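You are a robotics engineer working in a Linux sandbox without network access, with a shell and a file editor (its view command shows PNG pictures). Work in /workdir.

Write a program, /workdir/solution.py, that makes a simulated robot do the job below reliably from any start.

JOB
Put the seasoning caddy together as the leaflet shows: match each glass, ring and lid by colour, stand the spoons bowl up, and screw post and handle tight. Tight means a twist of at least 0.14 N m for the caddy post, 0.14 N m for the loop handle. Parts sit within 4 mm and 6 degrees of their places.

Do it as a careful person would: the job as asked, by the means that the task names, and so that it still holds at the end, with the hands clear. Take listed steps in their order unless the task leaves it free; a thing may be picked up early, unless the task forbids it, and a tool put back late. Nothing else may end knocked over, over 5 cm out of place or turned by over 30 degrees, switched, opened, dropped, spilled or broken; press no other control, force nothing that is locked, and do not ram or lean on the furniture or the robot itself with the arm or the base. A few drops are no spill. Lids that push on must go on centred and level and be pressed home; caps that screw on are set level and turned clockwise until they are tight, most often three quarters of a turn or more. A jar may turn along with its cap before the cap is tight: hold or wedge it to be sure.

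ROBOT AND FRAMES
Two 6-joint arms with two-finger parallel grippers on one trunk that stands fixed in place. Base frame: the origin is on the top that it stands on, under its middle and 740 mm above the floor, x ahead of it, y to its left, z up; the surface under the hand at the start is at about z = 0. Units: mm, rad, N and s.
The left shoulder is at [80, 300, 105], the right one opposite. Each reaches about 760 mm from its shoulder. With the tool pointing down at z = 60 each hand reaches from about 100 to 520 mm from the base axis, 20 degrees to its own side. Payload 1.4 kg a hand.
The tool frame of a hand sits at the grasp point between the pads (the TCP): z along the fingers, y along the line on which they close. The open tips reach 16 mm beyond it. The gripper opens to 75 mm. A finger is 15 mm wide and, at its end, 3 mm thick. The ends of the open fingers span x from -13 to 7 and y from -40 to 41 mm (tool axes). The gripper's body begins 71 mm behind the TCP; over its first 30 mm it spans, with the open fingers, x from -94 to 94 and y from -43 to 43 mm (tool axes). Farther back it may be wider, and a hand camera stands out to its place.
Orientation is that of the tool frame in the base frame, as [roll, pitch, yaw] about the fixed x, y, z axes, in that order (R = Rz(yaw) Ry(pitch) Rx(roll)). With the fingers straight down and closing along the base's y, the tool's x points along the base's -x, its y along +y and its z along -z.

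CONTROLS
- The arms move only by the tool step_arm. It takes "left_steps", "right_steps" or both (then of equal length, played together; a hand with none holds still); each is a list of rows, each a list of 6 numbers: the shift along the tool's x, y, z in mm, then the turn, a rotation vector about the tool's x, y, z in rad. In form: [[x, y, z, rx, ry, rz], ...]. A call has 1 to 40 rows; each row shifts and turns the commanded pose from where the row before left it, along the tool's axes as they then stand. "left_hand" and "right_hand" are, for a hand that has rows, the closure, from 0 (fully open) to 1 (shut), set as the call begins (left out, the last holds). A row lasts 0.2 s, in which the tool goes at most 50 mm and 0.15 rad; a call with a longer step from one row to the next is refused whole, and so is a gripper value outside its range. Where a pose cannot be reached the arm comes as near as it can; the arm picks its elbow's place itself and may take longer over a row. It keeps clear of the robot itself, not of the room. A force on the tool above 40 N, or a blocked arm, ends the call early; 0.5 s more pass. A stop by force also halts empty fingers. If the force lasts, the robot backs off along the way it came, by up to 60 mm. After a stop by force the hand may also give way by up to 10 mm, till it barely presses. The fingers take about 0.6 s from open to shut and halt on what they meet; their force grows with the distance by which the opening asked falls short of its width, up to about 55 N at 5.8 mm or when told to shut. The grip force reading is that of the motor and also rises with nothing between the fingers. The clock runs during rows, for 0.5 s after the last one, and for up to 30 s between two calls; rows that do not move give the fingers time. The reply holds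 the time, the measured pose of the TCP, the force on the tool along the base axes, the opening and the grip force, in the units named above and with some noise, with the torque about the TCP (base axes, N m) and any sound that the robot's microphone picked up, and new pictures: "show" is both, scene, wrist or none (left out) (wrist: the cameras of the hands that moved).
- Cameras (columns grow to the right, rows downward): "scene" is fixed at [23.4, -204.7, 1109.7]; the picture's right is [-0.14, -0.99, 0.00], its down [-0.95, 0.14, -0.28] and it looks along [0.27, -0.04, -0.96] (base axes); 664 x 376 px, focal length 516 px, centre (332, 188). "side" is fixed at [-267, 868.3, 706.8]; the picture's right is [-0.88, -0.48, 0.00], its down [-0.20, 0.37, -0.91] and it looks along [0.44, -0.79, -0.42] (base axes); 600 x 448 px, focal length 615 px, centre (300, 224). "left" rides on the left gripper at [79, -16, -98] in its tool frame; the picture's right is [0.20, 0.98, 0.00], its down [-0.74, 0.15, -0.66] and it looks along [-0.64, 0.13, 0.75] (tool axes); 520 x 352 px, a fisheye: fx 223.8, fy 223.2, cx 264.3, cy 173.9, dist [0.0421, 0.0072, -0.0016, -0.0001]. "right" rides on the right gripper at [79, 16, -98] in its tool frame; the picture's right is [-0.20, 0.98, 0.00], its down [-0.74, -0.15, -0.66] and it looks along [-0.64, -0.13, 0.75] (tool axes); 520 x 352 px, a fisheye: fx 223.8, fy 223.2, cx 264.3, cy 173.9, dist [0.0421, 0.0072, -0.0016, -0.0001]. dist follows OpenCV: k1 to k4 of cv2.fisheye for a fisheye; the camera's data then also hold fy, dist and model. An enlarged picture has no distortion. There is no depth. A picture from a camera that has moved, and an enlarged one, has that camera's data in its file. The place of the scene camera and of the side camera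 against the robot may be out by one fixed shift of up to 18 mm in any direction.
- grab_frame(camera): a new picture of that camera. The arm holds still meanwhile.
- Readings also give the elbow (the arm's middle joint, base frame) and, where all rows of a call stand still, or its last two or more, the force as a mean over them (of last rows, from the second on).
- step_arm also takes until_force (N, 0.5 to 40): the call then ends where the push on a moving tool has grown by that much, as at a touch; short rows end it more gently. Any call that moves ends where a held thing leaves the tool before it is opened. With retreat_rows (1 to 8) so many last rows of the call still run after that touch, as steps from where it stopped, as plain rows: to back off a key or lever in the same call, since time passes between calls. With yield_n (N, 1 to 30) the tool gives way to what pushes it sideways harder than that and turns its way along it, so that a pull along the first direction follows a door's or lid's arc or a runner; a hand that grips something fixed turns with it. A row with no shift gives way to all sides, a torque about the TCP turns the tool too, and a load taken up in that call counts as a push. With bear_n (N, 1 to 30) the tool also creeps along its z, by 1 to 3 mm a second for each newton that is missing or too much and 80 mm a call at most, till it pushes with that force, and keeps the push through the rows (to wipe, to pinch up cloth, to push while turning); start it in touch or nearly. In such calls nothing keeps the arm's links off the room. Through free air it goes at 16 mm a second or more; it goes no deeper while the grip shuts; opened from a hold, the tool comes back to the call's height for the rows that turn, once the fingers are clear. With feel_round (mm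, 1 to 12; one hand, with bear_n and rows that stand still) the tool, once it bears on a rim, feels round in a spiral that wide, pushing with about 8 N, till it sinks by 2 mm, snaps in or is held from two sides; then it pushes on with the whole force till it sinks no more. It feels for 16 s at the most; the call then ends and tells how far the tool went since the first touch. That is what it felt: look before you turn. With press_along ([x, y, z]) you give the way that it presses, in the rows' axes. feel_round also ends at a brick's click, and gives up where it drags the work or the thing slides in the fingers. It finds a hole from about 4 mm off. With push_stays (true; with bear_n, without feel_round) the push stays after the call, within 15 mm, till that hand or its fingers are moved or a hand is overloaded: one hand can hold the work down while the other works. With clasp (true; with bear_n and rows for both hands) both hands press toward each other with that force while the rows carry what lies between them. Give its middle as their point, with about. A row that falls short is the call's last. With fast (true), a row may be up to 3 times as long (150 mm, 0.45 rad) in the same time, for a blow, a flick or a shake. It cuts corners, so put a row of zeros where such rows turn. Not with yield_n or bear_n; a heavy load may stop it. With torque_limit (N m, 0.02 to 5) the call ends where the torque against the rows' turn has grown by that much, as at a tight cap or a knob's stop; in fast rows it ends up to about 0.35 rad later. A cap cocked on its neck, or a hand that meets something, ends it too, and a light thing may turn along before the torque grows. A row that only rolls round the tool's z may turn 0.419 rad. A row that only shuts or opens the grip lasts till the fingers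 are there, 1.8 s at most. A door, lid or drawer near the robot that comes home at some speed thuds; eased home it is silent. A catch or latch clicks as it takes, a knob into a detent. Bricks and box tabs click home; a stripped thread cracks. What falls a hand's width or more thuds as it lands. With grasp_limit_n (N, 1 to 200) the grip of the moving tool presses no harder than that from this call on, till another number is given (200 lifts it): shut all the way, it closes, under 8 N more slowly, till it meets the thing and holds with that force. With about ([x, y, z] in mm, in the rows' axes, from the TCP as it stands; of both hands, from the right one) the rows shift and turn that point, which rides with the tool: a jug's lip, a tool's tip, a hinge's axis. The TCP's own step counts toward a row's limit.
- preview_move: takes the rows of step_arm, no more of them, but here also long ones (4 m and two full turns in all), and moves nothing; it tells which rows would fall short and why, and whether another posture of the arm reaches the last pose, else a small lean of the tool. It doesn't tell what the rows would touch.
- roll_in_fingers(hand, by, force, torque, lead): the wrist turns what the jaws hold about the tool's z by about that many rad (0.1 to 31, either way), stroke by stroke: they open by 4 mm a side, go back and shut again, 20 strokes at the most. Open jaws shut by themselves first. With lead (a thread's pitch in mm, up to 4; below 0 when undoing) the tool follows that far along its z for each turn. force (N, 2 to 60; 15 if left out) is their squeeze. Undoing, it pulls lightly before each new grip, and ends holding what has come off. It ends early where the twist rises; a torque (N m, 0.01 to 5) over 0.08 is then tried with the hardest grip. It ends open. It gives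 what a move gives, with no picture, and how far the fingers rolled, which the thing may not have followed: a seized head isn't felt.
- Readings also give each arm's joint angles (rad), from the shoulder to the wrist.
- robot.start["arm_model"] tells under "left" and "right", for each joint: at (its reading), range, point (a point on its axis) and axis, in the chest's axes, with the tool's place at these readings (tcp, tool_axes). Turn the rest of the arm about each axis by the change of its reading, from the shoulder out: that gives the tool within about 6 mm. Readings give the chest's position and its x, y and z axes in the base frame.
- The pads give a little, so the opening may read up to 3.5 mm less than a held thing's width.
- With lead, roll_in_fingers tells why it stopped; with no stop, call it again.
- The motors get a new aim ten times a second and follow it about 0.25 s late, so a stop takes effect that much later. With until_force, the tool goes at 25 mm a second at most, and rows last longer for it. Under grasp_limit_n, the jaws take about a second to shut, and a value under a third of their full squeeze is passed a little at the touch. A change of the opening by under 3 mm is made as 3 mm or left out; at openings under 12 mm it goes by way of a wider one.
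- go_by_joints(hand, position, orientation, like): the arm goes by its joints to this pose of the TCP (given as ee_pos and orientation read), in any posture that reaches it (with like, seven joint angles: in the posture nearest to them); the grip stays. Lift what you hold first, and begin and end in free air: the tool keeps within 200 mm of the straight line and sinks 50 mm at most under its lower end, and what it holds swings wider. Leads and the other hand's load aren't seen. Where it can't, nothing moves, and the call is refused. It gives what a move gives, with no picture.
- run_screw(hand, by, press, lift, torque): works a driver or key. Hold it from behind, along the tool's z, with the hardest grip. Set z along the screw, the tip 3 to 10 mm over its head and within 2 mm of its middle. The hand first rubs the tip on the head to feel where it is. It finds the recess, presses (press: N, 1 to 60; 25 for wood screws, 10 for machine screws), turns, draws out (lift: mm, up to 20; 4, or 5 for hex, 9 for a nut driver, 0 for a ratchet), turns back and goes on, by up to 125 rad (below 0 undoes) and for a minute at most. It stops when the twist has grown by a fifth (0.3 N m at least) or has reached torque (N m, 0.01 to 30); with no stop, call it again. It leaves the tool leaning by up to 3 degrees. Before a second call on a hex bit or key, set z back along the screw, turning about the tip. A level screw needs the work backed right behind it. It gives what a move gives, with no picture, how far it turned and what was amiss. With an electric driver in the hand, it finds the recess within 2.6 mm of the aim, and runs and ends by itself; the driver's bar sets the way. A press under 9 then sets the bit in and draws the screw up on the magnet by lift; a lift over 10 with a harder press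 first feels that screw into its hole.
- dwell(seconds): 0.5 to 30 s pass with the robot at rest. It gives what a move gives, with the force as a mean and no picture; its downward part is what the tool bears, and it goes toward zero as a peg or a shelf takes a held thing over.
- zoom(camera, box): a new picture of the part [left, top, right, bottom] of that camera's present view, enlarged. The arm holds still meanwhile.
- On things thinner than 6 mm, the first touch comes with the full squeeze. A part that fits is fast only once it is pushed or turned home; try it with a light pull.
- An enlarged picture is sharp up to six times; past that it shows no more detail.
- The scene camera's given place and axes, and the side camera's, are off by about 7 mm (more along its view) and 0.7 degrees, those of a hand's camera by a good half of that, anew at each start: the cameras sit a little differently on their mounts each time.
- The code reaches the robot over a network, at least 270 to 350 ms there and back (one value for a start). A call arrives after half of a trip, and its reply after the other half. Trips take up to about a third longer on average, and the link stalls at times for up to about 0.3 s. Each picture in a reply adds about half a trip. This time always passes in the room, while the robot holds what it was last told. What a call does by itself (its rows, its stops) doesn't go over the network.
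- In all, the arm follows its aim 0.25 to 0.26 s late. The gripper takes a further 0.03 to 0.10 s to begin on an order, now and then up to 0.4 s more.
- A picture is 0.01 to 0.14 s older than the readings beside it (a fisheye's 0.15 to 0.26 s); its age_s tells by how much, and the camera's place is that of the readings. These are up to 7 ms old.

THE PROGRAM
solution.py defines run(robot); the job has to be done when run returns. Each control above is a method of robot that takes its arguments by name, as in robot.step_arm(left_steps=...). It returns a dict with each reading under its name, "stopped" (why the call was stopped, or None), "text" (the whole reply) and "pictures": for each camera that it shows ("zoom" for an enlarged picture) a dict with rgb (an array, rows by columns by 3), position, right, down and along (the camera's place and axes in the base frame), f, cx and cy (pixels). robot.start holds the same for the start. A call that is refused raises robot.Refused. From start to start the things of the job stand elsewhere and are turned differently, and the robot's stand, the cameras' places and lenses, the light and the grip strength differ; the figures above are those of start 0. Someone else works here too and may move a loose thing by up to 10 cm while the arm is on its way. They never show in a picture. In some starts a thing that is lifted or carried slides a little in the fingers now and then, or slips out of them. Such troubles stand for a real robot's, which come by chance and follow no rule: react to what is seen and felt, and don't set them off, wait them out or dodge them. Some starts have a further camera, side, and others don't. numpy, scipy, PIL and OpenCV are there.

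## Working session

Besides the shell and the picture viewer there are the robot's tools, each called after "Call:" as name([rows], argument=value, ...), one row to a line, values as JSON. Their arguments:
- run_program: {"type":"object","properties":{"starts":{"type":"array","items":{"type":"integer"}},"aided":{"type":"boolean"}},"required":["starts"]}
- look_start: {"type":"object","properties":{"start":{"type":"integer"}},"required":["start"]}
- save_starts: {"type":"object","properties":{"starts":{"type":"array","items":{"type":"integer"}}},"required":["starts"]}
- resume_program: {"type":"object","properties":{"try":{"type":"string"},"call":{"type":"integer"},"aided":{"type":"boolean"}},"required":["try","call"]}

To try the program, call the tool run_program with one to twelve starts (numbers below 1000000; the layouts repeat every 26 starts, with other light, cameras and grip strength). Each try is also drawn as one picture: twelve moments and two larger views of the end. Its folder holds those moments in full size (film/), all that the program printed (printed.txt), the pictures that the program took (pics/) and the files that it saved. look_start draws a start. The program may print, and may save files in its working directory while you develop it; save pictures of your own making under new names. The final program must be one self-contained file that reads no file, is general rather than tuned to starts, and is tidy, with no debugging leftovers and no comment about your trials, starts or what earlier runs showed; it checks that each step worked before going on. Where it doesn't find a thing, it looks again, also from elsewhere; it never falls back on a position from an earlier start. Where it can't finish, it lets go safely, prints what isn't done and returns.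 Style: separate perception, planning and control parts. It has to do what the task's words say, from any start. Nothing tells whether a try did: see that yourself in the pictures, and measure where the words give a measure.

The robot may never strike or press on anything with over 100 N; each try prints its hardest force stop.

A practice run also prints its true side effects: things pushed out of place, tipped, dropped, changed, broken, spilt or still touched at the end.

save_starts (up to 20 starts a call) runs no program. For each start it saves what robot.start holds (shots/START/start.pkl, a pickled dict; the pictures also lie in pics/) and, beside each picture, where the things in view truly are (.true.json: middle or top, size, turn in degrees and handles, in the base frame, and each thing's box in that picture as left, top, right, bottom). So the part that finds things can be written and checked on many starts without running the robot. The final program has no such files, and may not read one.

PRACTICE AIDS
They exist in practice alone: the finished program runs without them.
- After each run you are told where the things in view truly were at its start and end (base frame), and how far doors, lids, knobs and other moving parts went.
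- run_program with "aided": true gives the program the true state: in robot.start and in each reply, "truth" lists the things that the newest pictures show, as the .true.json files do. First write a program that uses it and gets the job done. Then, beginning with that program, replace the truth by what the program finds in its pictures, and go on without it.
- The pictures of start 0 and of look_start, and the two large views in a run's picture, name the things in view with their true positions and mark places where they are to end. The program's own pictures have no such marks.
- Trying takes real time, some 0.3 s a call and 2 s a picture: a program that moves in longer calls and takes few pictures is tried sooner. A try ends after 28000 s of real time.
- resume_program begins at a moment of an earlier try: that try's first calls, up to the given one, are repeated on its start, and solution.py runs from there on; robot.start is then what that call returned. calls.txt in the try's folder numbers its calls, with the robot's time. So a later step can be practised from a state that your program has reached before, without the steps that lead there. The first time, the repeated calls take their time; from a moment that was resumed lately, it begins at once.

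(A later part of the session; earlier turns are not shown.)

```bash
cd /workdir && cat src/70_job.py
```

```text
# ======================================================================================
# The job
# ======================================================================================

@dataclass
class Step:
    """One part to fit: how it may be gripped and how hard, and where it goes."""
    part: Thing
    grips: tuple
    squeeze: float
    seat: Seat


class Job:
    def __init__(self, robot):
        self.robot, self.world = robot, World(robot)
        self.planner = Planner(self.world)
        self.arms = {hand: Arm(robot, self.world, hand) for hand in HANDS}
        self.parked = set()

    def steps(self):
        world = self.world
        foot, frame = world.foot, world.frame
        yield Step(frame, (Grip(43.5, 27),), 45,
                   Seat(foot, (0, 0, FOOT_TOP), STUD_TOP - FOOT_TOP, (foot,), keeps_yaw=True))
        yield Step(world.post, (Grip(32, 22),), 45,
                   Seat(foot, (0, 0, FOOT_TOP + HUB_TOP), 12, (frame, foot), threaded=True))
        order = ("yellow", "white", "green", "red")
        for colour in order:
            yield Step(world.glasses[colour], (Grip(58, 54),), 35,
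                       Seat(frame, (*RINGS[colour], 0), RING_TOP, (frame, foot), 1.2))
        for colour in order:
            glass = world.glasses[colour]
            yield Step(world.lids[colour], (Grip(22, 19),), 30,
                       Seat(glass, (0, 0, GLASS_TOP - PLUG_DEPTH), PLUG_DEPTH, (frame, glass)))
        yield Step(world.handle, (Grip(43, 58, math.pi / 2), Grip(43, 9, 0.0)), 45,
                   Seat(world.post, (0, 0, POST_SHOULDER), 12, (frame, world.post), threaded=True))
        for spoon, tube in zip(world.spoons, TUBES):
            yield Step(spoon, (Grip(62, 8.7, 0.0),), 25,
                       Seat(frame, (*tube, TUBE_FLOOR), TUBE_TOP - TUBE_FLOOR, (frame,), drop=18))

    # ---- getting about ----------------------------------------------------------------

    def clear_view(self):
        """Lifts both hands from where they start and swings them out of the scene camera's view."""
        for hand, arm in self.arms.items():
            start = arm.pose
            raised = self.planner.within_limits(hand, shift(z=30) @ start)
            high = shift(*start[:2, 3], 230) @ attitude(heading_of(start), 25 * DEG)
            arm.follow([raised, *self.planner.route(hand, self.planner.within_limits(hand, high),
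                                                    self.planner.parking(hand))])
            self.world.calibrate_camera(hand)
            self.parked.add(hand)

    def park(self, arm):
        if arm.hand not in self.parked:
            arm.follow(self.planner.route(arm.hand, arm.pose, self.planner.parking(arm.hand), arm.load))
            self.parked.add(arm.hand)

    def travel(self, arm, pose, opening=None):
        for other in self.arms.values():
            if other is not arm:
                self.park(other)
        self.parked.discard(arm.hand)
        level = arm.load in self.world.glasses.values()
        arm.follow(self.planner.route(arm.hand, arm.pose, pose, arm.load, level),
                   100 if level else 180, opening)

    # ---- taking a part ----------------------------------------------------------------

    def plan(self, step):
        transfers = self.planner.transfers(step.part, step.grips, step.seat)
        print("plan", step.part.name, [(t.hand, t.grip.height, t.grip.width, round(t.tilt / DEG), round(t.pick_heading / DEG), round(t.place_heading / DEG), round(t.cost, 1)) for t in transfers])
        if not transfers:
            raise Trouble(f"no hand can bring the {step.part.name} to its place")
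        return transfers[0]

    def gripping(self, part, grip, heading, tilt):
        """Tool pose for gripping a part, at the heading nearest to this one that suits it."""
        if grip.direction is not None:
            heading += wrap(yaw_of(part.pose) + grip.direction - heading, math.pi)
        return grip_pose(apply(part.pose, [0, 0, grip.height]), heading, tilt)

    def sight(self, arm, part):
        """Looks at a part and at what it stands on."""
        if not self.world.look(arm.hand, *part.chain()[1:2], part)[-1]:
            raise Trouble(f"the {part.name} is not where it was")

    def approach(self, arm, part, grip, heading, tilt):
        """Brings the open fingers down round a part, looking twice on the way."""
        def above(lift):
            pose = shift(z=lift) @ self.gripping(part, grip, heading, tilt)
            return self.planner.within_limits(arm.hand, pose)

        top = part.shape.points[:, 2].max() - grip.height
        self.travel(arm, self.planner.lookout(arm.hand, above(top), 80), pick_opening(grip))
        self.sight(arm, part)
        arm.settle(self.planner.route(arm.hand, arm.pose, above(top + 12)), 2.0, 100, tries=2)
        self.sight(arm, part)
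        arm.follow([above(top + 8)], 40, until_force=14) if norm(arm.pose[:2, 3] - above(0)[:2, 3]) > 4 else None
        arm.lower(above(0))
        print("grip error", step_between(above(0), arm.pose))

    def shut(self, arm, part, grip, squeeze):
        width = arm.close(squeeze)
        print("width", width, arm.reply[f"{arm.hand}_finger_force"])
        if not -4.5 < width - grip.width < 3:
            raise Trouble(f"the fingers shut to {width:.0f} mm on the {part.name}")

    def take(self, step, transfer):
        part, grip, arm = step.part, transfer.grip, self.arms[transfer.hand]
        self.approach(arm, part, grip, transfer.pick_heading, transfer.tilt)
        self.shut(arm, part, grip, step.squeeze)
        self.world.gripped(arm.hand, part, aligns=grip.direction is not None)
        arm.load = part
        arm.follow([shift(z=45) @ arm.pose], 50)
        if not self.world.look(arm.hand, part)[0]:
            raise Trouble(f"the {part.name} is not seen in the hand")

    # ---- fitting a part ---------------------------------------------------------------

    @staticmethod
    def holding(arm, seat, heading, height):
        """Tool pose that holds the load upright, this far over its seat."""
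        tool = inverse(arm.load.local)
        return shift(*seat.position + [0, 0, height]) @ turn("z", heading - heading_of(tool)) @ tool

    def inspect(self, arm, seat, part):
        seen = self.world.look(arm.hand, *seat.landmarks, part)
        if not any(seen[:-1]):
            raise Trouble(f"the {seat.base.name} is not where it was")
        if not seen[-1]:
            raise Trouble(f"the {part.name} is not where it should be")
        offset = part.pose[:3, 3] - seat.position
        print("offset", offset, "slant %.1f" % (slant_of(part.pose) / DEG), "force", arm.force)
        return offset

    def line_up(self, arm, seat, heading):
        self.travel(arm, self.holding(arm, seat, heading, seat.depth + 24))
        self.inspect(arm, seat, arm.load)
        for _ in range(3):
            arm.settle([self.holding(arm, seat, heading, seat.depth + 5)], seat.tolerance, tries=2)
            if norm(self.inspect(arm, seat, arm.load)[:2]) < 1.3 * seat.tolerance:
                break

    def insert(self, arm, seat, heading):
        self.line_up(arm, seat, heading)
        home = seat.drop + (5.0 if seat.threaded else 0.0)
        for force, radius in ((5, 2.0), (7, 4.0), (10, None)):
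            if seat.drop:
                arm.follow([self.holding(arm, seat, heading, home - 3)], 25, until_force=force, may_stop=True)
            else:
                arm.press(self.holding(arm, seat, heading, home), force)
            height = arm.load.pose[2, 3] - seat.position[2]
            print("pressed to %.1f" % height, "force", arm.force)
            if height < home + (5 if seat.drop else 2.5):
                break
            if radius:
                arm.wiggle(self.holding(arm, seat, heading, height - 9), radius)
        self.inspect(arm, seat, arm.load)

    def withdraw(self, arm, part):
        """Lifts the open fingers clear of a part."""
        top = apply(part.pose, part.shape.points)[:, 2].max() - apply(arm.pose, GRIP_POINT)[2]
        lifts = shift(z=np.linspace(5, top + 25, 5))
        arm.follow(self.planner.within_limits(arm.hand, lifts @ arm.pose), 60)

    def release(self, arm, step, transfer):
        part, seat = step.part, step.seat
        arm.relax()
        arm.open(release_opening(transfer.grip))
        arm.load = None
        self.world.let_go(arm.hand, part, seat.base, IN_HOLE)
        if seat.drop:
            part.local[2, 3] = seat.place[2]
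        self.world.estimate.loosen(part, spread(0.7, 1.0, 1.5 * DEG, 3 * DEG * bool(part.yaw_range)))
        self.withdraw(arm, part)
        self.inspect(arm, seat, part)

    # ---- screwing ---------------------------------------------------------------------

    def regrip(self, step, swing):
        """The grip and heading that leave the most room for turning."""
        options = [(swing.first if grip.direction is None else
                    swing.first + 0.1 - (swing.first + 0.1 - yaw_of(step.part.pose) - grip.direction) % math.pi, k)
                   for k, grip in enumerate(step.grips)]
        heading, best = max(options)
        return step.grips[best], heading

    def screw(self, step, nearby):
        part, seat = step.part, step.seat
        swing = self.planner.swing(part, step.grips, nearby)
        print("swing", swing.hand, np.array([swing.tilt, swing.first, swing.last]) / DEG)
        arm, opening = self.arms[swing.hand], max(pick_opening(grip) for grip in step.grips)

        def arc(grip, start, end, depth=0.0):
            headings = np.linspace(start, end, 2 + int(abs(end - start) / (5 * DEG)))
            return grip_pose(apply(part.pose, [0, 0, grip.height]) - [0, 0, depth], headings, swing.tilt)

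        grip, heading = self.regrip(step, swing)
        self.approach(arm, part, grip, heading, swing.tilt)
        for stroke in range(30):
            self.shut(arm, part, grip, step.squeeze)
            before = heading_of(arm.pose)
            stopped = arm.follow(arc(grip, heading, swing.last, 5), 180, torque_limit=0.2, may_stop=True)
            turned = wrap(heading_of(arm.pose) - before + 1) - 1
            part.local = part.local @ turn("z", turned)
            print("stroke", stroke, "turned %.0f" % (turned / DEG), stopped, "torque", arm.twist_torque, "force", arm.force)
            self.inspect(arm, seat, part)
            if stopped:
                checkpoint("stopped")
                self.dev = (arm, grip, swing)
                return
            arm.relax()
            arm.open(opening)
            grip, heading = self.regrip(step, swing)
            arm.settle(arc(grip, swing.last, heading), 3.0, 300, tries=1, fast=True)
            print("regrip error", step_between(arc(grip, heading, heading)[0], arm.pose))
```

```bash
cd /workdir && cat src/50_plan.py src/60_control.py
```

```text
# ======================================================================================
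# Planning: clearance, grasps and routes
# ======================================================================================

JOINT_MARGIN = 2.5 * DEG
ROBOT_PARTS = [
    (Shape(Lathe([(0, 0, HAND), (55, 0, HAND), (55, 60, HAND), (32, 60, HAND), (32, 600, HAND),
                  (0, 600, HAND)])), np.eye(4)),
    *((Shape(Lathe([(0, 0, HAND), (62, 0, HAND), (62, 170, HAND), (0, 170, HAND)])),
       shift(*KINEMATICS[hand].base[:2])) for hand in HANDS)]


def hand_spheres(opening):
    """Centres (tool axes) and radii of spheres that fill the fingers, palm, wrist and camera."""
    spheres, table = [], np.array(FINGER[::-1], float)
    for z in (14.5, 10, 5, -1, -8, -16, -25, -34, -43, -52):
        near, far, thick, thin = (np.interp(z, table[:, 0], column) for column in table.T[1:])
        for share in np.linspace(0, 1, 2 + int((near - far) / 11)):
            radius = (thick + share * (thin - thick)) / 2
            x = near - radius + share * (far - near + 2 * radius)
            spheres += [(x, side * (opening / 2 + radius), z, radius) for side in (-1, 1)]
    spheres += [(x, y, -71, 12) for x in np.linspace(-84, -2, 6) for y in np.linspace(-33, 33, 5)]
    spheres += [(x, side * (opening / 2 + 16), -60, 9) for x in np.linspace(-84, 0, 6)
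                for side in (-1, 1)]
    spheres += [(-44, 0, z, 36) for z in (-105, -135, -165)] + [(-82, 0, -98, 20)]
    spheres += [(x, 0, -112, 14) for x in (5, 25, 45, 62)] + [(85, y, -105, 21) for y in (-16, 16)]
    spheres = np.array(spheres, float)
    return spheres[:, :3], spheres[:, 3]


def gaps(centres, radii, obstacles, enough=40.0):
    """For each row of spheres, the least gap to the obstacles and the table, up to enough."""
    gap = np.minimum(centres[..., 2] - radii, enough)
    radii = np.broadcast_to(radii, gap.shape)
    for shape, pose in obstacles:
        near = norm(centres - apply(pose, shape.centre)) < shape.radius + radii + enough
        if near.any():
            distance = shape.distance(apply(inverse(pose), centres[near])) - radii[near]
            gap[near] = np.minimum(gap[near], distance)
    return gap.min(axis=-1)


def heading_of(pose):
    return math.atan2(-pose[0, 1], pose[1, 1])


def grip_pose(place, heading, tilt):
    """Tool pose that has the finger ends at a place."""
    return shift(*place) @ attitude(heading, tilt) @ shift(*-GRIP_POINT)


@dataclass
class Grip:
    """A way to take a part: at which height on its axis, how wide it is there, and, unless
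    it is round, along which direction of its own the hand heads."""
    height: float
    width: float
    direction: float = None
    penalty: float = 0.0


@dataclass
class Seat:
    """Where a part belongs: its place on a base, how far it goes in, and what to look at."""
    base: Thing
    place: tuple
    depth: float
    landmarks: tuple
    tolerance: float = 0.9
    keeps_yaw: bool = False
    threaded: bool = False
    drop: float = 0.0

    @property
    def position(self):
        return apply(self.base.pose, self.place)


@dataclass
class Transfer:
    """How one hand is to take a part and to hold it over its seat."""
    hand: str
    grip: Grip
    tilt: float
    pick_heading: float
    place_heading: float
    cost: float = field(default=0.0)


@dataclass
class Swing:
    """The range of headings through which a hand can turn a part, clockwise from first to last."""
    hand: str
    tilt: float
    first: float
    last: float


class Planner:
    """Judges tool poses by reach and clearance in the world as it is estimated."""

    TILTS, HEADING_STEP = np.arange(0, 56, 5) * DEG, 10 * DEG

    def __init__(self, world):
        self.world = world

    def obstacles(self, *without):
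        """All that stands about, apart from things in a hand."""
        return ROBOT_PARTS + [
            (thing.shape, thing.pose) for thing in self.world.things
            if thing.found and thing not in without and thing.chain()[-1].parent is None]

    def joints(self, hand, poses):
        """Joint angles as the arm would read them."""
        return KINEMATICS[hand].joints(poses) - self.world.tools[hand].errors[:6]

    def reach(self, hand, poses):
        return KINEMATICS[hand].margin(self.joints(hand, poses))

    def clearance(self, hand, poses, opening, obstacles, load=None):
        """Least gap of hand, forearm and load (a thing in the hand) at each of the tool poses."""
        centres, radii = hand_spheres(opening)
        if load is not None:
            centres = np.vstack([centres, apply(load.local, load.shape.points[::2])])
            radii = np.r_[radii, np.full(len(centres) - len(radii), 2.0)]
        links = KINEMATICS[hand].links(KINEMATICS[hand].joints(poses))
        elbow, wrist, knuckle = (links[k][..., :3, 3] for k in (2, 3, 4))
        arm = np.stack([wrist + share * (elbow - wrist) for share in (0, 0.2, 0.4)]
                       + [(knuckle + wrist) / 2, knuckle + 0.5 * links[3][..., :3, 0] * 90], axis=-2)
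        return gaps(np.concatenate([apply(poses, centres), arm], axis=-2),
                    np.r_[radii, [42] * 5], obstacles)

    def costs(self, hand, place, headings, opening, lifts, obstacles, own):
        """Cost of each tilt (rows) and heading (columns) for gripping at a place and rising by
        the lifts. own are the obstacles that the open fingers may pass closely."""
        poses = grip_pose(place, headings[None], self.TILTS[:, None])
        poses = shift(z=np.array(lifts, float))[:, None, None] @ poses
        reach = self.reach(hand, poses).min(axis=0)
        usable, gap = reach > JOINT_MARGIN, np.zeros(reach.shape)
        if usable.any():
            gap[usable] = np.minimum(
                self.clearance(hand, poses[:, usable], opening, obstacles).min(axis=0),
                self.clearance(hand, poses[0, usable], opening + 30, own) + 4)
        swing = wrap(headings - KINEMATICS[hand].bearing(place))
        cost = (30 / np.maximum(gap, 0.1) + 8 * DEG / np.maximum(reach, 1e-3) + 0.5 * swing**2
                + 4 * (self.TILTS[:, None] - 15 * DEG)**2)
        return np.where(usable & (gap > 1.0), cost, np.inf)

    def headings(self, hand, place, part=None, grip=None):
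        if grip is None or grip.direction is None:
            return KINEMATICS[hand].bearing(place) + np.arange(-10, 11) * self.HEADING_STEP
        return yaw_of(part.pose) + grip.direction + np.array([0, math.pi])

    def transfers(self, part, grips, seat, hands=HANDS):
        """The best way for each hand and grip to bring a part to its seat, cheapest first."""
        obstacles, found = self.obstacles(part), []
        for hand, grip in itertools.product(hands, grips):
            source = apply(part.pose, [0, 0, grip.height])
            target = seat.position + [0, 0, grip.height + seat.drop]
            pick_headings = self.headings(hand, source, part, grip)
            place_headings = pick_headings if seat.keeps_yaw else self.headings(hand, target)
            pick = self.costs(hand, source, pick_headings, pick_opening(grip), (0, 20, 45, 70),
                              obstacles, [(part.shape, part.pose)])
            if not np.isfinite(pick).any():
                continue
            place = self.costs(hand, target, place_headings, release_opening(grip),
                               np.linspace(0, max(seat.depth - seat.drop + 22, 40), 4), obstacles, [])
            total = pick[:, :, None] + place[:, None, :]
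            if seat.keeps_yaw:
                total = total + np.where(np.eye(len(pick_headings)), 0, np.inf)
            tilt, first, second = np.unravel_index(total.argmin(), total.shape)
            if np.isfinite(total.min()):
                found.append(Transfer(hand, grip, self.TILTS[tilt], pick_headings[first],
                                      place_headings[second], total.min() + grip.penalty))
        return sorted(found, key=lambda transfer: transfer.cost)

    def swing(self, part, grips, nearby):
        """The best way to turn a seated part; the hand that is nearby is preferred."""
        obstacles, best, best_worth = self.obstacles(part), None, -np.inf
        least = 40 * DEG if grips[0].direction is None else 90 * DEG
        place = apply(part.pose, [0, 0, grips[0].height])
        opening = max(pick_opening(grip) for grip in grips)
        for hand in HANDS:
            headings = self.headings(hand, place)
            usable = np.isfinite(self.costs(hand, place, headings, opening, (-8, 10), obstacles, []))
            for tilt, row in zip(self.TILTS, usable):
                for works, run in itertools.groupby(zip(row, headings), key=lambda pair: pair[0]):
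                    run = [heading for _, heading in run]
                    sweep = run[-1] - run[0] + 1e-6
                    gain = min(sweep, math.pi) if grips[0].direction is None else (
                        min(sweep // least * least + 0.3 * (sweep % least), math.pi))
                    worth = gain - 1.5 * tilt - 1.5 * tilt**2 + 0.25 * (hand == nearby)
                    if works and sweep > least and worth > best_worth:
                        spare = (sweep - (min(sweep, math.pi) if grips[0].direction is None
                                          else sweep // least * least)) / 2
                        best, best_worth = Swing(hand, tilt, run[-1] - spare + 1e-3, run[0] + spare), worth
        if best is None:
            raise Trouble(f"no hand can turn the {part.name}")
        return best

    def within_limits(self, hand, poses):
        """The poses, with the wrist swung out as far as its limits demand."""
        kinematics, offsets = KINEMATICS[hand], self.world.tools[hand].errors[:6]
        joints = np.clip(self.joints(hand, poses), kinematics.LOW + 1.2 * JOINT_MARGIN,
                         kinematics.HIGH - 1.2 * JOINT_MARGIN)
        return kinematics.tool(joints + offsets)

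    def _sweep(self, hand, start, end, height, radius):
        """Poses that rise from start, swing round the arm's base at a height, no farther out
        than radius, and come down to end."""
        kinematics, corners = KINEMATICS[hand], []
        for pose in (start, end):
            bearing = kinematics.bearing(pose[:3, 3])
            corners.append([bearing, norm(pose[:2, 3] - kinematics.base[:2]), pose[2, 3],
                            bearing + wrap(heading_of(pose) - bearing)])
        (bearing_a, out_a, z_a, heading_a), (bearing_b, out_b, z_b, heading_b) = corners
        high_a, high_b, stops = max(z_a, height), max(z_b, height), []
        for share, out, z in ((0, out_a, z_a), (0, out_a, min(high_a, z_a + 30)),
                              (0, min(out_a, radius), high_a), (1, min(out_b, radius), high_b),
                              (1, out_b, min(high_b, z_b + 30)), (1, out_b, z_b)):
            stops.append([share, out, z])
        stops = np.array(stops)
        swing = abs(bearing_b - bearing_a) * max(out_a, out_b) + 200 * abs(heading_b - heading_a)
        tilting = step_between(start, turn("z", heading_a - heading_b) @ end) * [0, 0, 0, 1, 1, 1]
        length = np.r_[0, np.cumsum(norm(np.diff(stops, axis=0) * [swing + 200 * norm(tilting), 1, 1]))]
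        along = np.unique(np.r_[np.linspace(0, length[-1], 2 + int(length[-1] / 15)), length])
        share, out, z = (np.interp(along, length, column) for column in stops.T)
        bearing = bearing_a + share * (bearing_b - bearing_a)
        poses = turn("z", share * (heading_b - heading_a)) @ start @ twist(np.outer(share, tilting))
        poses[:, :3, 3] = np.c_[kinematics.base[0] + out * np.cos(bearing),
                                kinematics.base[1] + out * np.sin(bearing), z]
        return poses, np.minimum(along, length[-1] - along)

    def route(self, hand, start, end, load=None, level=False, wanted=25.0):
        """The lowest path that keeps well clear. With level, the load stays upright."""
        obstacles, opening = self.obstacles(), self.world.openings[hand]
        at_ends = self.clearance(hand, np.array([start, end]), opening, obstacles, load).min()
        best, best_lack = None, np.inf
        lowest = min(start[2, 3], end[2, 3])
        for height, radius in itertools.product(np.arange(lowest, 340, 20), (700, 420, 330)):
            poses, from_ends = self._sweep(hand, start, end, height, radius)
            if not level:
                poses[1:-1] = self.within_limits(hand, poses[1:-1])
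            if self.reach(hand, poses).min() < min(1 * DEG, self.reach(hand, poses[[0, -1]]).min()):
                continue
            gap = self.clearance(hand, poses, opening, obstacles, load)
            lack = (np.minimum(wanted, at_ends - 1 + 0.3 * from_ends) - gap).max()
            if lack <= 0:
                return poses
            if lack < best_lack:
                best, best_lack = poses, lack
        if best_lack > 0.6 * wanted:
            raise Trouble(f"no clear way for the {hand} arm")
        return best

    def lookout(self, hand, pose, distance, load=None):
        """A clear pose drawn back from this one, from which the camera sees the same place."""
        shares = np.array([0.7, 0.5, 0.3, 0.0])
        poses = self.within_limits(hand, shift(z=distance * (1 - 0.7 * shares)) @ pose
                                   @ shift(z=-distance * shares))
        gap = self.clearance(hand, poses, 75.0, self.obstacles(), load)
        return poses[np.minimum(gap, 25).argmax()]

    def parking(self, hand):
        side = -KINEMATICS[hand].sign
        return shift(60, 600 * side, 230) @ attitude(side * math.pi / 2, 25 * DEG)


def pick_opening(grip):
    return min(75.0, grip.width + 22)


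def release_opening(grip):
    return min(75.0, max(grip.width + 9, 16))


# ======================================================================================
# Control
# ======================================================================================

def pose_distance(first, second):
    """Distance between poses in mm, with a turn counted by its arc at the arm's length."""
    step = step_between(first, second)
    return math.hypot(norm(step[:3]), 300 * norm(step[3:]))


class Arm:
    """Drives one arm. Poses given to it are true ones; command is the pose, as read, at which
    the arm would come to rest if friction and contact let it."""

    FRICTION_BAND = np.array([0.22, 0.55, 0.5, 0.35, 0.3, 0.3]) * DEG
    STILL = [0.0] * 6

    def __init__(self, robot, world, hand):
        self.robot, self.world, self.hand = robot, world, hand
        self.tool, self.reply = world.tools[hand], robot.start
        self.command, self.load = self.tool.reading, None

    @property
    def pose(self):
        return self.tool.pose

    @property
    def opening(self):
        return self.reply[f"{self.hand}_opening"]

    @property
    def force(self):
        return np.array(self.reply[f"{self.hand}_contact_force"])

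    @property
    def twist_torque(self):
        """Torque against a clockwise turn about the vertical."""
        return self.reply[f"{self.hand}_wrist_torque"][2]

    def _step(self, rows, **options):
        self.reply = self.robot.step_arm(**{f"{self.hand}_steps": rows}, **options)
        self.tool.reading = read_pose(self.reply, self.hand)
        self.world.openings[self.hand] = self.opening
        return self.reply["stopped"] or ("out of reach" in self.reply["text"] and "out of reach")

    def _drive(self, readings, may_stop=False, **options):
        """Sends the rows that lead through these poses as read; tells whether it was stopped."""
        longest = np.array([48.0, 0.145]) * (3 if options.get("fast") else 1)
        path = [self.command]
        for reading in readings:
            start = path[-1]
            step = step_between(start, self.tool.kinematics.reachable(reading, 0.5 * DEG))
            count = max(1, math.ceil((norm(step.reshape(2, 3)) / longest).max()))
            path += [start @ twist(step * (k + 1) / count) for k in range(count)]
        for first in range(0, len(path) - 1, 40):
            pairs = list(zip(path[first:first + 40], path[first + 1:]))
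            self.command = pairs[-1][1]
            stopped = self._step([step_between(*pair).round(5).tolist() for pair in pairs], **options)
            if stopped:
                passed = [blend(*pair, share) for pair in pairs for share in np.linspace(0, 1, 6)]
                self.command = min(passed, key=lambda pose: pose_distance(pose, self.tool.reading))
                if not may_stop:
                    raise Trouble(f"the {self.hand} arm was stopped: {stopped}")
                return True
        return False

    def _closure(self, opening):
        return {} if opening is None else {f"{self.hand}_hand": float(np.clip(1 - opening / 75, 0, 1))}

    def _timed(self, poses, speed):
        """Readings, one for each row, along a path that starts and ends gently."""
        path = [self.command] + [self.tool.reading_for(pose) for pose in poses]
        lengths = [pose_distance(*pair) + 1e-6 for pair in zip(path, path[1:])]
        along = np.r_[0, np.cumsum(lengths)]
        count = math.ceil(along[-1] / (0.2 * speed) + 0.5)
        clock = np.arange(1, count + 1) / count
        progress = clock - 0.5 * np.sin(2 * math.pi * clock) / (2 * math.pi)
        places = np.interp(progress * along[-1], along, np.arange(len(path)))
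        index = np.minimum(places.astype(int), len(lengths) - 1)
        return [blend(path[k], path[k + 1], place - k) for k, place in zip(index, places)]

    def _tremor(self, reading, rows=8):
        """Readings that shake the joints less and less, which takes out their friction."""
        kinematics = self.tool.kinematics
        swings = 2.4 * (1 - np.arange(rows + 1) / rows) * (-1)**np.arange(rows + 1)
        return list(kinematics.tool(kinematics.joints(reading) + np.outer(swings, self.FRICTION_BAND)))

    def follow(self, poses, speed=150.0, opening=None, **options):
        """Moves along true poses at about this speed (mm/s)."""
        return self._drive(self._timed(poses, speed), **self._closure(opening), **options)

    def settle(self, poses, tolerance, speed=60.0, tries=3, **options):
        """Moves along the poses and comes to rest exactly at the last one."""
        aim = self.tool.reading_for(poses[-1])
        for attempt in range(tries):
            approach = [] if attempt else self._timed(poses, speed)
            self._drive(approach + self._tremor(aim), **options)
            error = self.tool.reading[:3, 3] - aim[:3, 3]
            self.command = blend(self.command, self.tool.reading, 0.9 if norm(error) > 2 else 0.6)
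            if norm(error[:2]) < tolerance and abs(error[2]) < 2.5:
                break

    def lower(self, pose):
        """Goes down to a pose, ready to stop at a touch, and makes up for the arm's trailing."""
        self.follow([shift(z=-1.5) @ pose], 25.0, until_force=14)
        trailing = self.pose[2, 3] - pose[2, 3]
        if trailing > 1.5:
            self._drive([shift(z=-min(trailing, 6)) @ self.command])

    def press(self, pose, force):
        """Goes down toward a pose and beyond it until it meets this force."""
        return self.follow([pose, shift(z=-8 - 2 * force) @ pose], 25.0, until_force=force, may_stop=True)

    def wiggle(self, pose, radius):
        """Pushes toward a pose while circling round it, to find a hole or to free a jam."""
        share = np.linspace(0, 1, 19)
        angle, out = 6 * math.pi * share, radius * np.minimum(1, 2.5 * np.minimum(share + 0.1, 1 - share))
        self._drive([self.tool.reading_for(place @ pose)
                     for place in shift(out * np.cos(angle), out * np.sin(angle))])

    def relax(self):
        """Stops pushing on whatever the tool is touching."""
        if pose_distance(self.command, self.tool.reading) > 4:
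            self._drive([blend(self.command, self.tool.reading, 0.8)])

    def open(self, opening):
        self._step([self.STILL], **self._closure(opening))

    def close(self, force):
        """Shuts the fingers with this force and gives the width between them."""
        self._step([self.STILL], grasp_limit_n=force, **self._closure(0))
        return self.opening

    def feel_in(self, force, width):
        """Presses straight down and feels round for the hole."""
        down = [float(value) for value in -self.command[2, :3]]
        self._step([self.STILL] * 5, bear_n=force, feel_round=width, press_along=down)
        self.command = shift(z=-max(self.force[2], 0)) @ self.tool.reading
```

```bash
cd /workdir && cat src/10_geometry.py src/40_world.py
```

```text
"""Assembles the seasoning caddy: ring frame, post, glasses, lids, loop handle, spoons.

Perception  fits 3-D models of the parts to picture edges and keeps one joint estimate of the
            parts' poses and of the errors of arms and cameras.
Planning    chooses arm, grasp and path by reach and clearance.
Control     moves the soft arms accurately, grips, presses and turns.
Job         goes through the leaflet's steps and checks each of them.

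Units are mm, rad, N and N m. Poses are 4 x 4 matrices in the base frame.
"""
import copy
import itertools
import math
from dataclasses import dataclass, field

import cv2
import numpy as np
from scipy.spatial import ConvexHull
from scipy.spatial.transform import Rotation

# ======================================================================================
# Geometry and kinematics
# ======================================================================================

DEG = math.pi / 180
HANDS = ("left", "right")


class Trouble(Exception):
    """A step did not work out; the message says what was seen or felt."""


def norm(vectors):
    return np.linalg.norm(vectors, axis=-1)


def unit(vectors):
    return vectors / (norm(vectors)[..., None] + 1e-12)


def wrap(angle, period=2 * math.pi):
    return (angle + period / 2) % period - period / 2


def shift(x=0.0, y=0.0, z=0.0):
    pose = np.tile(np.eye(4), np.broadcast(x, y, z).shape + (1, 1))
    pose[..., 0, 3], pose[..., 1, 3], pose[..., 2, 3] = x, y, z
    return pose


def turn(axis, angle):
    """Rotation about the axis "x", "y" or "z"; the angle may be an array."""
    i, j = {"x": (1, 2), "y": (2, 0), "z": (0, 1)}[axis]
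    pose = np.tile(np.eye(4), np.shape(angle) + (1, 1))
    pose[..., i, i] = pose[..., j, j] = np.cos(angle)
    pose[..., j, i] = np.sin(angle)
    pose[..., i, j] = -np.sin(angle)
    return pose


def twist(step):
    """Pose of a six-number step: a shift, then a rotation vector."""
    step = np.asarray(step, float)
    pose = shift(step[..., 0], step[..., 1], step[..., 2])
    pose[..., :3, :3] = Rotation.from_rotvec(step[..., 3:]).as_matrix()
    return pose


def inverse(pose):
    return np.linalg.inv(pose)


def step_between(start, end):
    """The six-number step, in the axes of start, that leads to end."""
    relative = inverse(start) @ end
    return np.r_[relative[:3, 3], Rotation.from_matrix(relative[:3, :3]).as_rotvec()]


def blend(start, end, share):
    return start @ twist(step_between(start, end) * share)


def apply(pose, points):
    return np.asarray(points, float) @ np.swapaxes(pose[..., :3, :3], -1, -2) + (
        pose[:3, 3] if pose.ndim == 2 else pose[..., None, :3, 3])


def adjoint(pose):
    """Carries a small step from the pose's own axes to those of its parent."""
    matrix = np.kron(np.eye(2), pose[:3, :3])
    matrix[:3, 3:] = np.cross(pose[:3, 3], pose[:3, :3], axisb=0, axisc=0)
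    return matrix


def yaw_of(pose):
    return math.atan2(pose[1, 0], pose[0, 0])


def slant_of(pose):
    """Angle between the pose's z axis and the vertical."""
    return math.acos(np.clip(pose[2, 2], -1, 1))


def upright(pose):
    return shift(*pose[:3, 3]) @ turn("z", yaw_of(pose))


POINTING_DOWN = np.diag([-1.0, 1.0, -1.0, 1.0])


def attitude(heading, tilt=0.0, lean=0.0):
    """Tool orientation. Heading runs from the camera to the fingers, tilt swings the fingers
    that way from straight down, and lean swings them sideways."""
    return turn("z", heading) @ turn("y", -np.asarray(tilt)) @ turn("x", lean) @ POINTING_DOWN


class Kinematics:
    """One six-joint arm: swivel, shoulder, elbow, wrist pitch, wrist lean and roll."""

    UPPER_ARM, FOREARM, WRIST = 264.0, np.array([245.0, 0.0, 60.0]), 74.0
    TOOL = shift(-44.0, 0.0, -166.3) @ POINTING_DOWN
    LOW = np.array([-2.583, -1.536, 0.035, -1.536, 0.035, -2.059])
    HIGH = np.array([3.019, 2.059, 3.054, 1.536, 3.107, 2.059])

    def __init__(self, hand):
        self.sign = -1 if hand == "left" else 1
        self.base = np.array([60.0, -300.0 * self.sign, 105.0])

    def links(self, joints):
        """Poses at the six joints and, last, of the tool."""
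        q = np.moveaxis(np.asarray(joints, float), -1, 0)
        steps = (shift(*self.base) @ turn("z", self.sign * q[0]),
                 shift(20.0) @ turn("y", q[1]),
                 shift(z=self.UPPER_ARM) @ turn("y", q[2] - math.pi / 2),
                 shift(*self.FOREARM) @ turn("y", q[3] - math.pi / 2),
                 shift(z=-self.WRIST) @ turn("x", -self.sign * (q[4] - math.pi / 2)),
                 turn("z", -self.sign * q[5]),
                 self.TOOL)
        return list(itertools.accumulate(steps, np.matmul))

    def tool(self, joints):
        return self.links(joints)[-1]

    def axes(self, joints):
        """A point on each joint's axis, the axes' directions, and the tool pose."""
        links = self.links(joints)
        directions = [self.sign * links[0][:3, 2], *(link[:3, 1] for link in links[1:4]),
                      -self.sign * links[4][:3, 0], -self.sign * links[5][:3, 2]]
        return np.array([link[:3, 3] for link in links[:6]]), np.array(directions), links[6]

    def joints(self, tool):
        """Joint angles for tool poses; a pose out of reach gives a stretched elbow."""
        wrist = tool @ inverse(self.TOOL)
        x, y, z = np.moveaxis(wrist[..., :3, 3] - self.base, -1, 0)
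        swivel = np.arctan2(y, x)
        rest = turn("z", -swivel) @ wrist
        pitch = np.arctan2(rest[..., 0, 2], rest[..., 2, 2])
        lean = -np.arcsin(np.clip(rest[..., 1, 2], -1, 1))
        roll = np.arctan2(rest[..., 1, 0], rest[..., 1, 1])
        out = np.hypot(x, y) - 20.0 + self.WRIST * np.sin(pitch)
        up = z + self.WRIST * np.cos(pitch)
        span, upper, fore = np.hypot(out, up), self.UPPER_ARM, norm(self.FOREARM)
        spread = np.arccos(np.clip((upper**2 + span**2 - fore**2) / (2 * upper * span), -1, 1))
        shoulder = np.arctan2(out, up) - spread
        forearm = math.atan2(self.FOREARM[2], self.FOREARM[0]) - np.arctan2(
            up - upper * np.cos(shoulder), out - upper * np.sin(shoulder))
        return np.stack([self.sign * swivel, shoulder, forearm - shoulder + math.pi / 2,
                         pitch - forearm + math.pi / 2, math.pi / 2 - self.sign * lean,
                         -self.sign * roll], axis=-1)

    def margin(self, joints):
        """How far the joints are from their nearest limit, a nearly straight elbow included."""
        low = self.LOW + [0, 0, 0.45, 0, 0, 0]
        return np.minimum(joints - low, self.HIGH - joints).min(axis=-1)

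    def reachable(self, tool, margin):
        """The poses, with the joints held back from their limits by a margin."""
        return self.tool(np.clip(self.joints(tool), self.LOW + margin, self.HIGH - margin))

    def weight_torques(self, joints, payload):
        """Torque of the arm's own weight and of a payload (kg) about each joint."""
        points, directions, tool = self.axes(joints)
        masses = np.array([1.2, 1.0, 0.45, 0.4, 0.8, payload])
        centres = np.array([points[1:3].mean(0), points[2:4].mean(0), points[3], points[4],
                            apply(tool, [-35, 0, -100]), tool[:3, 3]])
        return np.array([
            np.cross(centres[first:] - point, [0, 0, -0.00981]) @ direction @ masses[first:]
            for first, point, direction in zip((0, 0, 1, 2, 4, 4), points, directions)])

    def bearing(self, place):
        """Direction from the arm's base to a place."""
        return math.atan2(place[1] - self.base[1], place[0] - self.base[0])


KINEMATICS = {hand: Kinematics(hand) for hand in HANDS}


# ======================================================================================
# Perception: the joint estimate of things, arms and cameras
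# ======================================================================================

def spread(across, up=None, slant=0.0, yaw=None):
    """Covariance of a pose from its scatter sideways, along z, in slant and about z."""
    up, yaw = across if up is None else up, slant if yaw is None else yaw
    return np.diag(np.square([across, across, up, slant, slant, yaw]) + 1e-10)


def read_pose(reply, hand):
    pose = shift(*reply[f"{hand}_ee_pos"])
    pose[:3, :3] = Rotation.from_euler("xyz", reply[f"{hand}_orientation"]).as_matrix()
    return pose


def picture_pose(picture):
    pose = shift(*picture["position"])
    axes = np.array([picture["right"], picture["down"], picture["along"]], float).T
    pose[:3, :3] = Rotation.from_matrix(axes).as_matrix()
    return pose


class Body:
    """Anything with an uncertain pose relative to a parent (None: the base frame)."""

    def __init__(self, name, shape=None, parent=None, local=np.eye(4)):
        self.name, self.shape, self.parent, self.local = name, shape, parent, local
        self.slot = None

    @property
    def pose(self):
        return self.local if self.parent is None else self.parent.pose @ self.local

    def sensitivity(self, size):
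        """How the pose, in its own axes, depends on the errors of the whole estimate."""
        matrix = np.zeros((6, size))
        if self.parent is not None:
            matrix = adjoint(inverse(self.local)) @ self.parent.sensitivity(size)
        if self.slot is not None:
            matrix[:, self.slot] += np.eye(6)
        return matrix

    def correct(self, error):
        self.local = self.local @ twist(error)


class Tool:
    """A hand's true pose: its reading, corrected for joint offsets and for sag under weight."""

    OFFSET_SPREAD = np.array([1.5, 1.8, 2.0, 1.8, 1.5, 1.5]) * DEG
    SAG_SPREAD = np.array([0.01, 0.2, 0.35, 0.7, 0.6, 0.6]) * DEG

    def __init__(self, hand, reading):
        self.kinematics, self.reading = KINEMATICS[hand], reading
        self.errors, self.payload, self.slot = np.zeros(12), 0.0, None
        self.joints_at_last_look = self.kinematics.joints(reading)

    def _deviation(self, joints):
        return self.errors[:6] + self.errors[6:] * self.kinematics.weight_torques(joints, self.payload)

    @property
    def pose(self):
        joints = self.kinematics.joints(self.reading)
        return self.kinematics.tool(joints + self._deviation(joints))

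    def reading_for(self, pose):
        """What the arm reads when the tool truly is at this pose."""
        joints = self.kinematics.joints(pose)
        return self.kinematics.tool(joints - self._deviation(joints - self._deviation(joints)))

    def sensitivity(self, size):
        joints = self.kinematics.joints(self.reading)
        points, directions, tool = self.kinematics.axes(joints + self._deviation(joints))
        jacobian = np.c_[np.cross(directions, tool[:3, 3] - points) @ tool[:3, :3],
                         directions @ tool[:3, :3]].T
        matrix = np.zeros((6, size))
        matrix[:, self.slot] = np.c_[
            jacobian, jacobian * self.kinematics.weight_torques(joints, self.payload)]
        return matrix

    def correct(self, error):
        self.errors = self.errors + error


class Estimate:
    """Extended Kalman filter over the errors of all tools, cameras and things."""

    def __init__(self):
        self.members, self.covariance = [], np.zeros((0, 0))

    def add(self, member, covariance):
        size = len(self.covariance)
        member.slot = slice(size, size + len(covariance))
        self.covariance = np.pad(self.covariance, (0, len(covariance)))
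        self.covariance[member.slot, member.slot] = covariance
        self.members.append(member)
        return member

    def loosen(self, member, covariance):
        self.covariance[member.slot, member.slot] += covariance

    def put(self, body, parent, local, covariance):
        """Forgets what was known of a body's pose and starts anew."""
        body.parent, body.local = parent, local
        self.covariance[body.slot, :] = self.covariance[:, body.slot] = 0
        self.loosen(body, covariance)

    def hand_over(self, body, parent):
        """Lets a body ride on another parent from now on, where it is."""
        local, matrix = self.relative(body, parent)
        change = np.eye(len(self.covariance))
        change[body.slot] = matrix
        self.covariance = change @ self.covariance @ change.T
        body.parent, body.local = parent, local

    def relative(self, body, other):
        """A body's pose in the axes of another, and how it depends on the errors."""
        size = len(self.covariance)
        if other is None:
            return body.pose, body.sensitivity(size)
        pose = inverse(other.pose) @ body.pose
        return pose, body.sensitivity(size) - adjoint(inverse(pose)) @ other.sensitivity(size)

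    def expect(self, body, other):
        """A body's pose as a camera should see it, and its covariance, which allows for the
        flaws of the models."""
        pose, matrix = self.relative(body, other)
        sight, distance = np.r_[inverse(pose)[:3, 3], 0, 0, 0], norm(pose[:3, 3])
        flaws = 0.003**2 * np.outer(sight, sight) + spread(0.0007 * distance,
                                                           slant=0.001 * DEG * distance)
        return pose, matrix @ self.covariance @ matrix.T + flaws

    def _weigh(self, body, other, fit, covariance):
        """Best step from the expected pose, its covariance, and how likely the fit was."""
        offset = step_between(self.relative(body, other)[0], fit.pose)
        pull = fit.pull + fit.information @ offset
        after = np.linalg.inv(np.linalg.inv(covariance) + fit.information)
        volume = np.linalg.slogdet(np.eye(6) + covariance @ fit.information)[1]
        return after @ pull, after, 0.5 * (pull @ after @ pull - volume)

    def likelihood(self, body, other, fit, extra):
        """Log-likelihood of a fit if the relative pose were less certain by extra."""
        return self._weigh(body, other, fit, self.expect(body, other)[1] + extra)[2]

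    def take_in(self, body, other, fit):
        expected, covariance = self.expect(body, other)
        step, after, _ = self._weigh(body, other, fit, covariance)
        gain = self.covariance @ self.relative(body, other)[1].T @ np.linalg.inv(covariance)
        errors = gain @ step
        for member in self.members:
            member.correct(errors[member.slot])
        self.covariance = self.covariance - gain @ (covariance - after) @ gain.T
        self.covariance = (self.covariance + self.covariance.T) / 2


ON_TABLE = spread(1.0, 0.0, 0.0, 1.5 * DEG)
IN_HOLE = spread(0.3, 0.3, 0.6 * DEG, 2 * DEG)


class Thing(Body):
    """A thing of the job. yaw_range spans the turns about z in which it is sought (0: it is
    round), quality is the least share of its edges that counts as seeing it, and play is how
    it can shift on its parent when it is disturbed."""

    def __init__(self, name, shape, yaw_range=0.0, mass=0.0, quality=0.45):
        super().__init__(name, shape)
        self.yaw_range, self.mass, self.quality = yaw_range, mass, quality
        self.play, self.found = ON_TABLE, False

    def rest_poses(self):
        return turn("z", np.arange(-self.yaw_range / 2, self.yaw_range / 2 + 1e-3, 10 * DEG))

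    def chain(self):
        """This thing and all things that it rests on."""
        return [self] + (self.parent.chain() if isinstance(self.parent, Thing) else [])


class World:
    """Looks with the cameras and keeps the estimate of where everything is."""

    WORK_AREA = (30, 640, -760, 580)
    DISTURBANCES = ((0.0, 0.0), (1.5, -4.0), (6.0, -8.0))

    def __init__(self, robot):
        self.robot, self.estimate = robot, Estimate()
        self.tools, self.cameras, self.mounts, self.lenses, self.tones = {}, {}, {}, {}, {}
        self.openings = {hand: robot.start[f"{hand}_opening"] for hand in HANDS}
        for name in (*HANDS, "scene"):
            picture = robot.start["pictures"][name]
            self.lenses[name], self.tones[name] = Lens.of(picture), table_tone(picture["rgb"])
            if name == "scene":
                camera = Body(name, None, None, picture_pose(picture))
                self.cameras[name] = self.estimate.add(camera, spread(14, 18, 0.7 * DEG))
                continue
            tool = self.tools[name] = self.estimate.add(
                Tool(name, read_pose(robot.start, name)),
                np.diag(np.r_[Tool.OFFSET_SPREAD, Tool.SAG_SPREAD]**2))
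            self.mounts[name] = inverse(tool.reading) @ picture_pose(picture)
            self.cameras[name] = self.estimate.add(Body(name, None, tool, self.mounts[name]),
                                                   spread(3.5, slant=0.35 * DEG))
        self.things = []
        self.foot = self._new("foot", FOOT)
        self.frame = self._new("ring frame", FRAME, 2 * math.pi, 0.1)
        self.rack = self._new("spoon rack", RACK, math.pi)
        self.stand = self._new("stand", STAND, math.pi)
        self.leaflet = self._new("leaflet", LEAFLET, 120 * DEG, quality=0.3)
        self.lids = {name: self._new(f"{name} lid", lid_shape(colour), 0, 0.02, 0.5)
                     for name, colour in COLOURS.items()}
        self.glasses = {name: self._new(f"{name} glass", glass_shape(colour), 0, 0.15, 0.35)
                        for name, colour in COLOURS.items()}
        self.post = self._new("post", POST, 0, 0.1, 0.4)
        self.handle = self._new("loop handle", HANDLE, math.pi, 0.06, 0.4)
        self.spoons = [self._new(f"spoon {k + 1}", SPOON, math.pi, 0.01, 0.35) for k in range(4)]

    def _new(self, *details, **more):
        self.things.append(self.estimate.add(Thing(*details, **more), spread(0)))
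        return self.things[-1]

    def put(self, thing, parent, local, covariance, play):
        self.estimate.put(thing, parent, local, covariance)
        thing.play, thing.found = play, True

    # ---- pictures ---------------------------------------------------------------------

    def _view(self, name, picture):
        if name in HANDS:
            tool = self.tools[name]
            tool.reading = picture_pose(picture) @ inverse(self.mounts[name])
            joints = tool.kinematics.joints(tool.reading)
            travel = np.minimum(np.abs(joints - tool.joints_at_last_look), 1.0)
            tool.joints_at_last_look = joints
            drift = (0.025 * DEG)**2 + (0.15 * DEG)**2 * travel
            self.estimate.loosen(tool, np.diag(np.r_[drift, np.zeros(6)]))
        return View(picture["rgb"], Lens.of(picture), table_tone(picture["rgb"], self.tones[name]))

    def wide_view(self, hand):
        return self._view(hand, self.robot.grab_frame(camera=hand)["pictures"][hand])

    def close_view(self, hand, bodies):
        """An enlarged picture that takes in the bodies wherever they may well be."""
        lens, pixels = self.lenses[hand], []
        for body in bodies:
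            pose, covariance = self.estimate.expect(body, self.cameras[hand])
            slack = 10 + 2.5 * math.sqrt(np.trace(covariance[:3, :3]))
            points = apply(pose, body.shape.points)
            pixels += [lens.project(points + slack * np.array(way)) for way in
                       ((1, 0, 0), (-1, 0, 0), (0, 1, 0), (0, -1, 0))]
        pixels = np.clip(np.vstack(pixels), 0, lens.size)
        middle = (pixels.min(axis=0) + pixels.max(axis=0)) / 2
        half = np.clip(np.ptp(pixels, axis=0).max() / 2, 85, 150)
        middle = np.clip(middle, half, lens.size - half)
        area = [int(value) for value in (*(middle - half), *(middle + half))]
        return self._view(hand, self.robot.zoom(camera=hand, box=area)["pictures"]["zoom"])

    def scene_view(self, area):
        """The scene camera's picture, made sharper over an area by enlarged tiles."""
        picture = self.robot.grab_frame(camera="scene")["pictures"]["scene"]
        lens, camera = Lens.of(picture), self.cameras["scene"].pose
        factor = int(np.clip(round(camera[2, 3] / lens.focal[0] / 1.1), 2, 4))
        mosaic = cv2.resize(picture["rgb"], None, fx=factor, fy=factor, interpolation=cv2.INTER_CUBIC)
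        sharp = Lens(lens.focal * factor, lens.centre * factor, lens.size * factor)
        places = np.mgrid[area[0]:area[1]:30, area[2]:area[3]:30, 0:1].reshape(3, -1).T
        pixels = lens.project(apply(inverse(camera), places))
        pixels, tile = pixels[lens.shows(pixels)], lens.size // factor
        origin = pixels.min(axis=0).astype(int) if len(pixels) else 0
        for cell in np.unique((pixels - origin) // tile, axis=0):
            corner = np.minimum(origin + cell * tile, lens.size - tile)
            zoom = self.robot.zoom(camera="scene", box=[int(v) for v in (*corner, *(corner + tile))])
            paste_tile(mosaic, sharp, zoom["pictures"]["zoom"])
        return View(mosaic, sharp, table_tone(picture["rgb"]))

    def _others(self, name, body):
        """All that may hide the body or stand behind it, in the camera's axes."""
        to_camera = inverse(self.cameras[name].pose)
        others = [(thing.shape, to_camera @ thing.pose) for thing in self.things
                  if thing.found and thing is not body]
        if name in HANDS:
            tool = inverse(self.cameras[name].local)
            others += [(fingers_shape(self.openings[name]), tool), (PALM, tool)]
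        return others

    # ---- measuring --------------------------------------------------------------------

    def calibrate_camera(self, hand):
        """Finds how the hand's camera sits on its mount from the outline of the fingers."""
        camera = self.cameras[hand]
        fingers = Body("fingers", fingers_shape(self.openings[hand]), self.tools[hand])
        view = self.close_view(hand, [fingers])
        pose, covariance = self.estimate.expect(fingers, camera)
        fit = fit_shape(view, fingers.shape, pose, covariance, [(PALM, pose)])
        if fit.quality > 0.3:
            self.estimate.take_in(fingers, camera, fit)
        return fit.quality > 0.3

    def _disturbance(self, name, thing):
        """Covariance that a unit disturbance of the arm and the things adds to a view."""
        matrix = self.estimate.relative(thing, self.cameras[name])[1]
        loose = [(member, member.play) for member in thing.chain()]
        if name in HANDS and thing.chain()[-1].parent is not self.tools[name]:
            loose.append((self.tools[name], np.diag([(0.06 * DEG)**2] * 6 + [0] * 6)))
        return loose, sum(matrix[:, m.slot] @ play @ matrix[:, m.slot].T for m, play in loose)

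    def measure(self, name, view, thing):
        """Fits a thing near where it is expected; tells whether it is there."""
        camera, others = self.cameras[name], self._others(name, thing)
        pose, covariance = self.estimate.expect(thing, camera)
        loose, extra = self._disturbance(name, thing)
        fit = fit_shape(view, thing.shape, pose, covariance + 0.8**2 * extra, others)
        if fit.quality < thing.quality + 0.25:
            wider = fit_shape(view, thing.shape, pose, covariance + 5**2 * extra, others)
            fit = wider if wider.quality > fit.quality + 0.05 else fit
        if fit.quality < thing.quality:
            return False
        size = max(self.DISTURBANCES, key=lambda case: case[1] + self.estimate.likelihood(
            thing, camera, fit, case[0]**2 * extra))[0]
        for member, play in loose:
            self.estimate.loosen(member, size**2 * play)
        self.estimate.take_in(thing, camera, fit)
        return True

    def look(self, hand, *things):
        """Takes one picture and tells for each thing whether it is where it was expected."""
        view = self.close_view(hand, things)
        return [self.measure(hand, view, thing) for thing in things]

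    def search(self, name, view, thing, area):
        """Seeks a thing that stands anywhere in an area of the table."""
        camera, others = self.cameras[name], self._others(name, thing)
        fresh = view.without([other for other in others if other[0].materials[0] != HAND])
        best, best_score, place = None, thing.quality + 0.3, None
        for candidate in colour_candidates(fresh, camera.pose, thing.shape, thing.rest_poses(), area, 4):
            pose = inverse(camera.pose) @ candidate
            sight = np.r_[inverse(pose)[:3, 3] * 0.008, 0, 0, 0]
            covariance = np.outer(sight, sight) + spread(
                max(5, thing.shape.radius / 10), 1, 0.5 * DEG, 7 * DEG if thing.yaw_range else 0)
            fit = fit_shape(view, thing.shape, pose, covariance, others)
            score = fit.quality + min(colour_agreement(fresh, thing.shape, fit.pose, others), 0.5)
            if fit.quality > thing.quality and score > best_score:
                best, best_score, place = fit, score, candidate
            if best_score > 1.2:
                break
        if best is None:
            return False
        self.put(thing, None, place, spread(60, 0.15, 0.1 * DEG, 0.5 if thing.yaw_range else 0), ON_TABLE)
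        self.estimate.take_in(thing, camera, best)
        return True

    def survey(self):
        """Finds what it can of the things not yet found in the scene camera's picture."""
        view = self.scene_view(self.WORK_AREA)
        for thing in (self.foot, self.frame, self.rack, self.stand, self.leaflet,
                      *self.lids.values(), *self.glasses.values()):
            if not thing.found:
                self.search("scene", view, thing, self.WORK_AREA)
        if self.stand.found and not self.post.found:
            far = math.copysign(STAND_PLACE, self.stand.pose[0, 0])
            for thing, place in ((self.post, -far), (self.handle, far)):
                self.put(thing, self.stand, shift(place, 0, STAND_TOP) @ turn("z", math.pi / 2),
                         spread(2.5, 0.4, 0.3 * DEG, 3 * DEG if thing.yaw_range else 0), ON_TABLE)
        if self.rack.found and not self.spoons[0].found:
            for spoon, place in zip(self.spoons, RACK_HOLES):
                self.put(spoon, self.rack, shift(place, 0, RACK_FLOOR) @ turn("z", math.pi / 2),
                         spread(1.5, 0.4, 3 * DEG, 6 * DEG), IN_HOLE)
        return view

    # ---- gripping and letting go ------------------------------------------------------

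    def gripped(self, hand, thing, aligns):
        """The fingers have shut on a thing: it is now midway between them and along their pads.
        With aligns, they have also turned it square to themselves."""
        tool = self.tools[hand]
        local = inverse(tool.pose) @ thing.pose
        axis = unit(local[:3, 2] * [1, 0, 1])
        pinch = apply(local, [0, 0, (GRIP_POINT - local[:3, 3]) @ local[:3, 2]]) * [1, 0, 1]
        origin = pinch - axis * ((GRIP_POINT - local[:3, 3]) @ local[:3, 2])
        axes = np.c_[np.cross([0, 1, 0], axis), [0, 1, 0], axis]
        yaw = yaw_of(axes.T @ local[:3, :3])
        local[:3, :3], local[:3, 3] = axes, origin
        local = local @ turn("z", round(yaw / (math.pi / 2)) * math.pi / 2 if aligns else yaw)
        carry = adjoint(inverse(local) @ shift(*pinch))
        known, play = (carry @ np.diag(np.square(scatter)) @ carry.T + spread(0, yaw=yaw_scatter)
                       for scatter, yaw_scatter in (
                           ([0.8, 0.3, 0.8, 0.5 * DEG, 1.5 * DEG, 0], 1.5 * DEG * bool(thing.yaw_range)),
                           ([0.8, 0.1, 1.2, 0.3 * DEG, 1.5 * DEG, 0], 0.5 * DEG * bool(thing.yaw_range))))
        self.put(thing, tool, local, known, play)
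        tool.payload = thing.mass

    def let_go(self, hand, thing, base, play):
        """The fingers have opened: the thing now rests on a base (None: the table)."""
        self.estimate.hand_over(thing, base)
        self.tools[hand].payload, thing.play = 0.0, play
```

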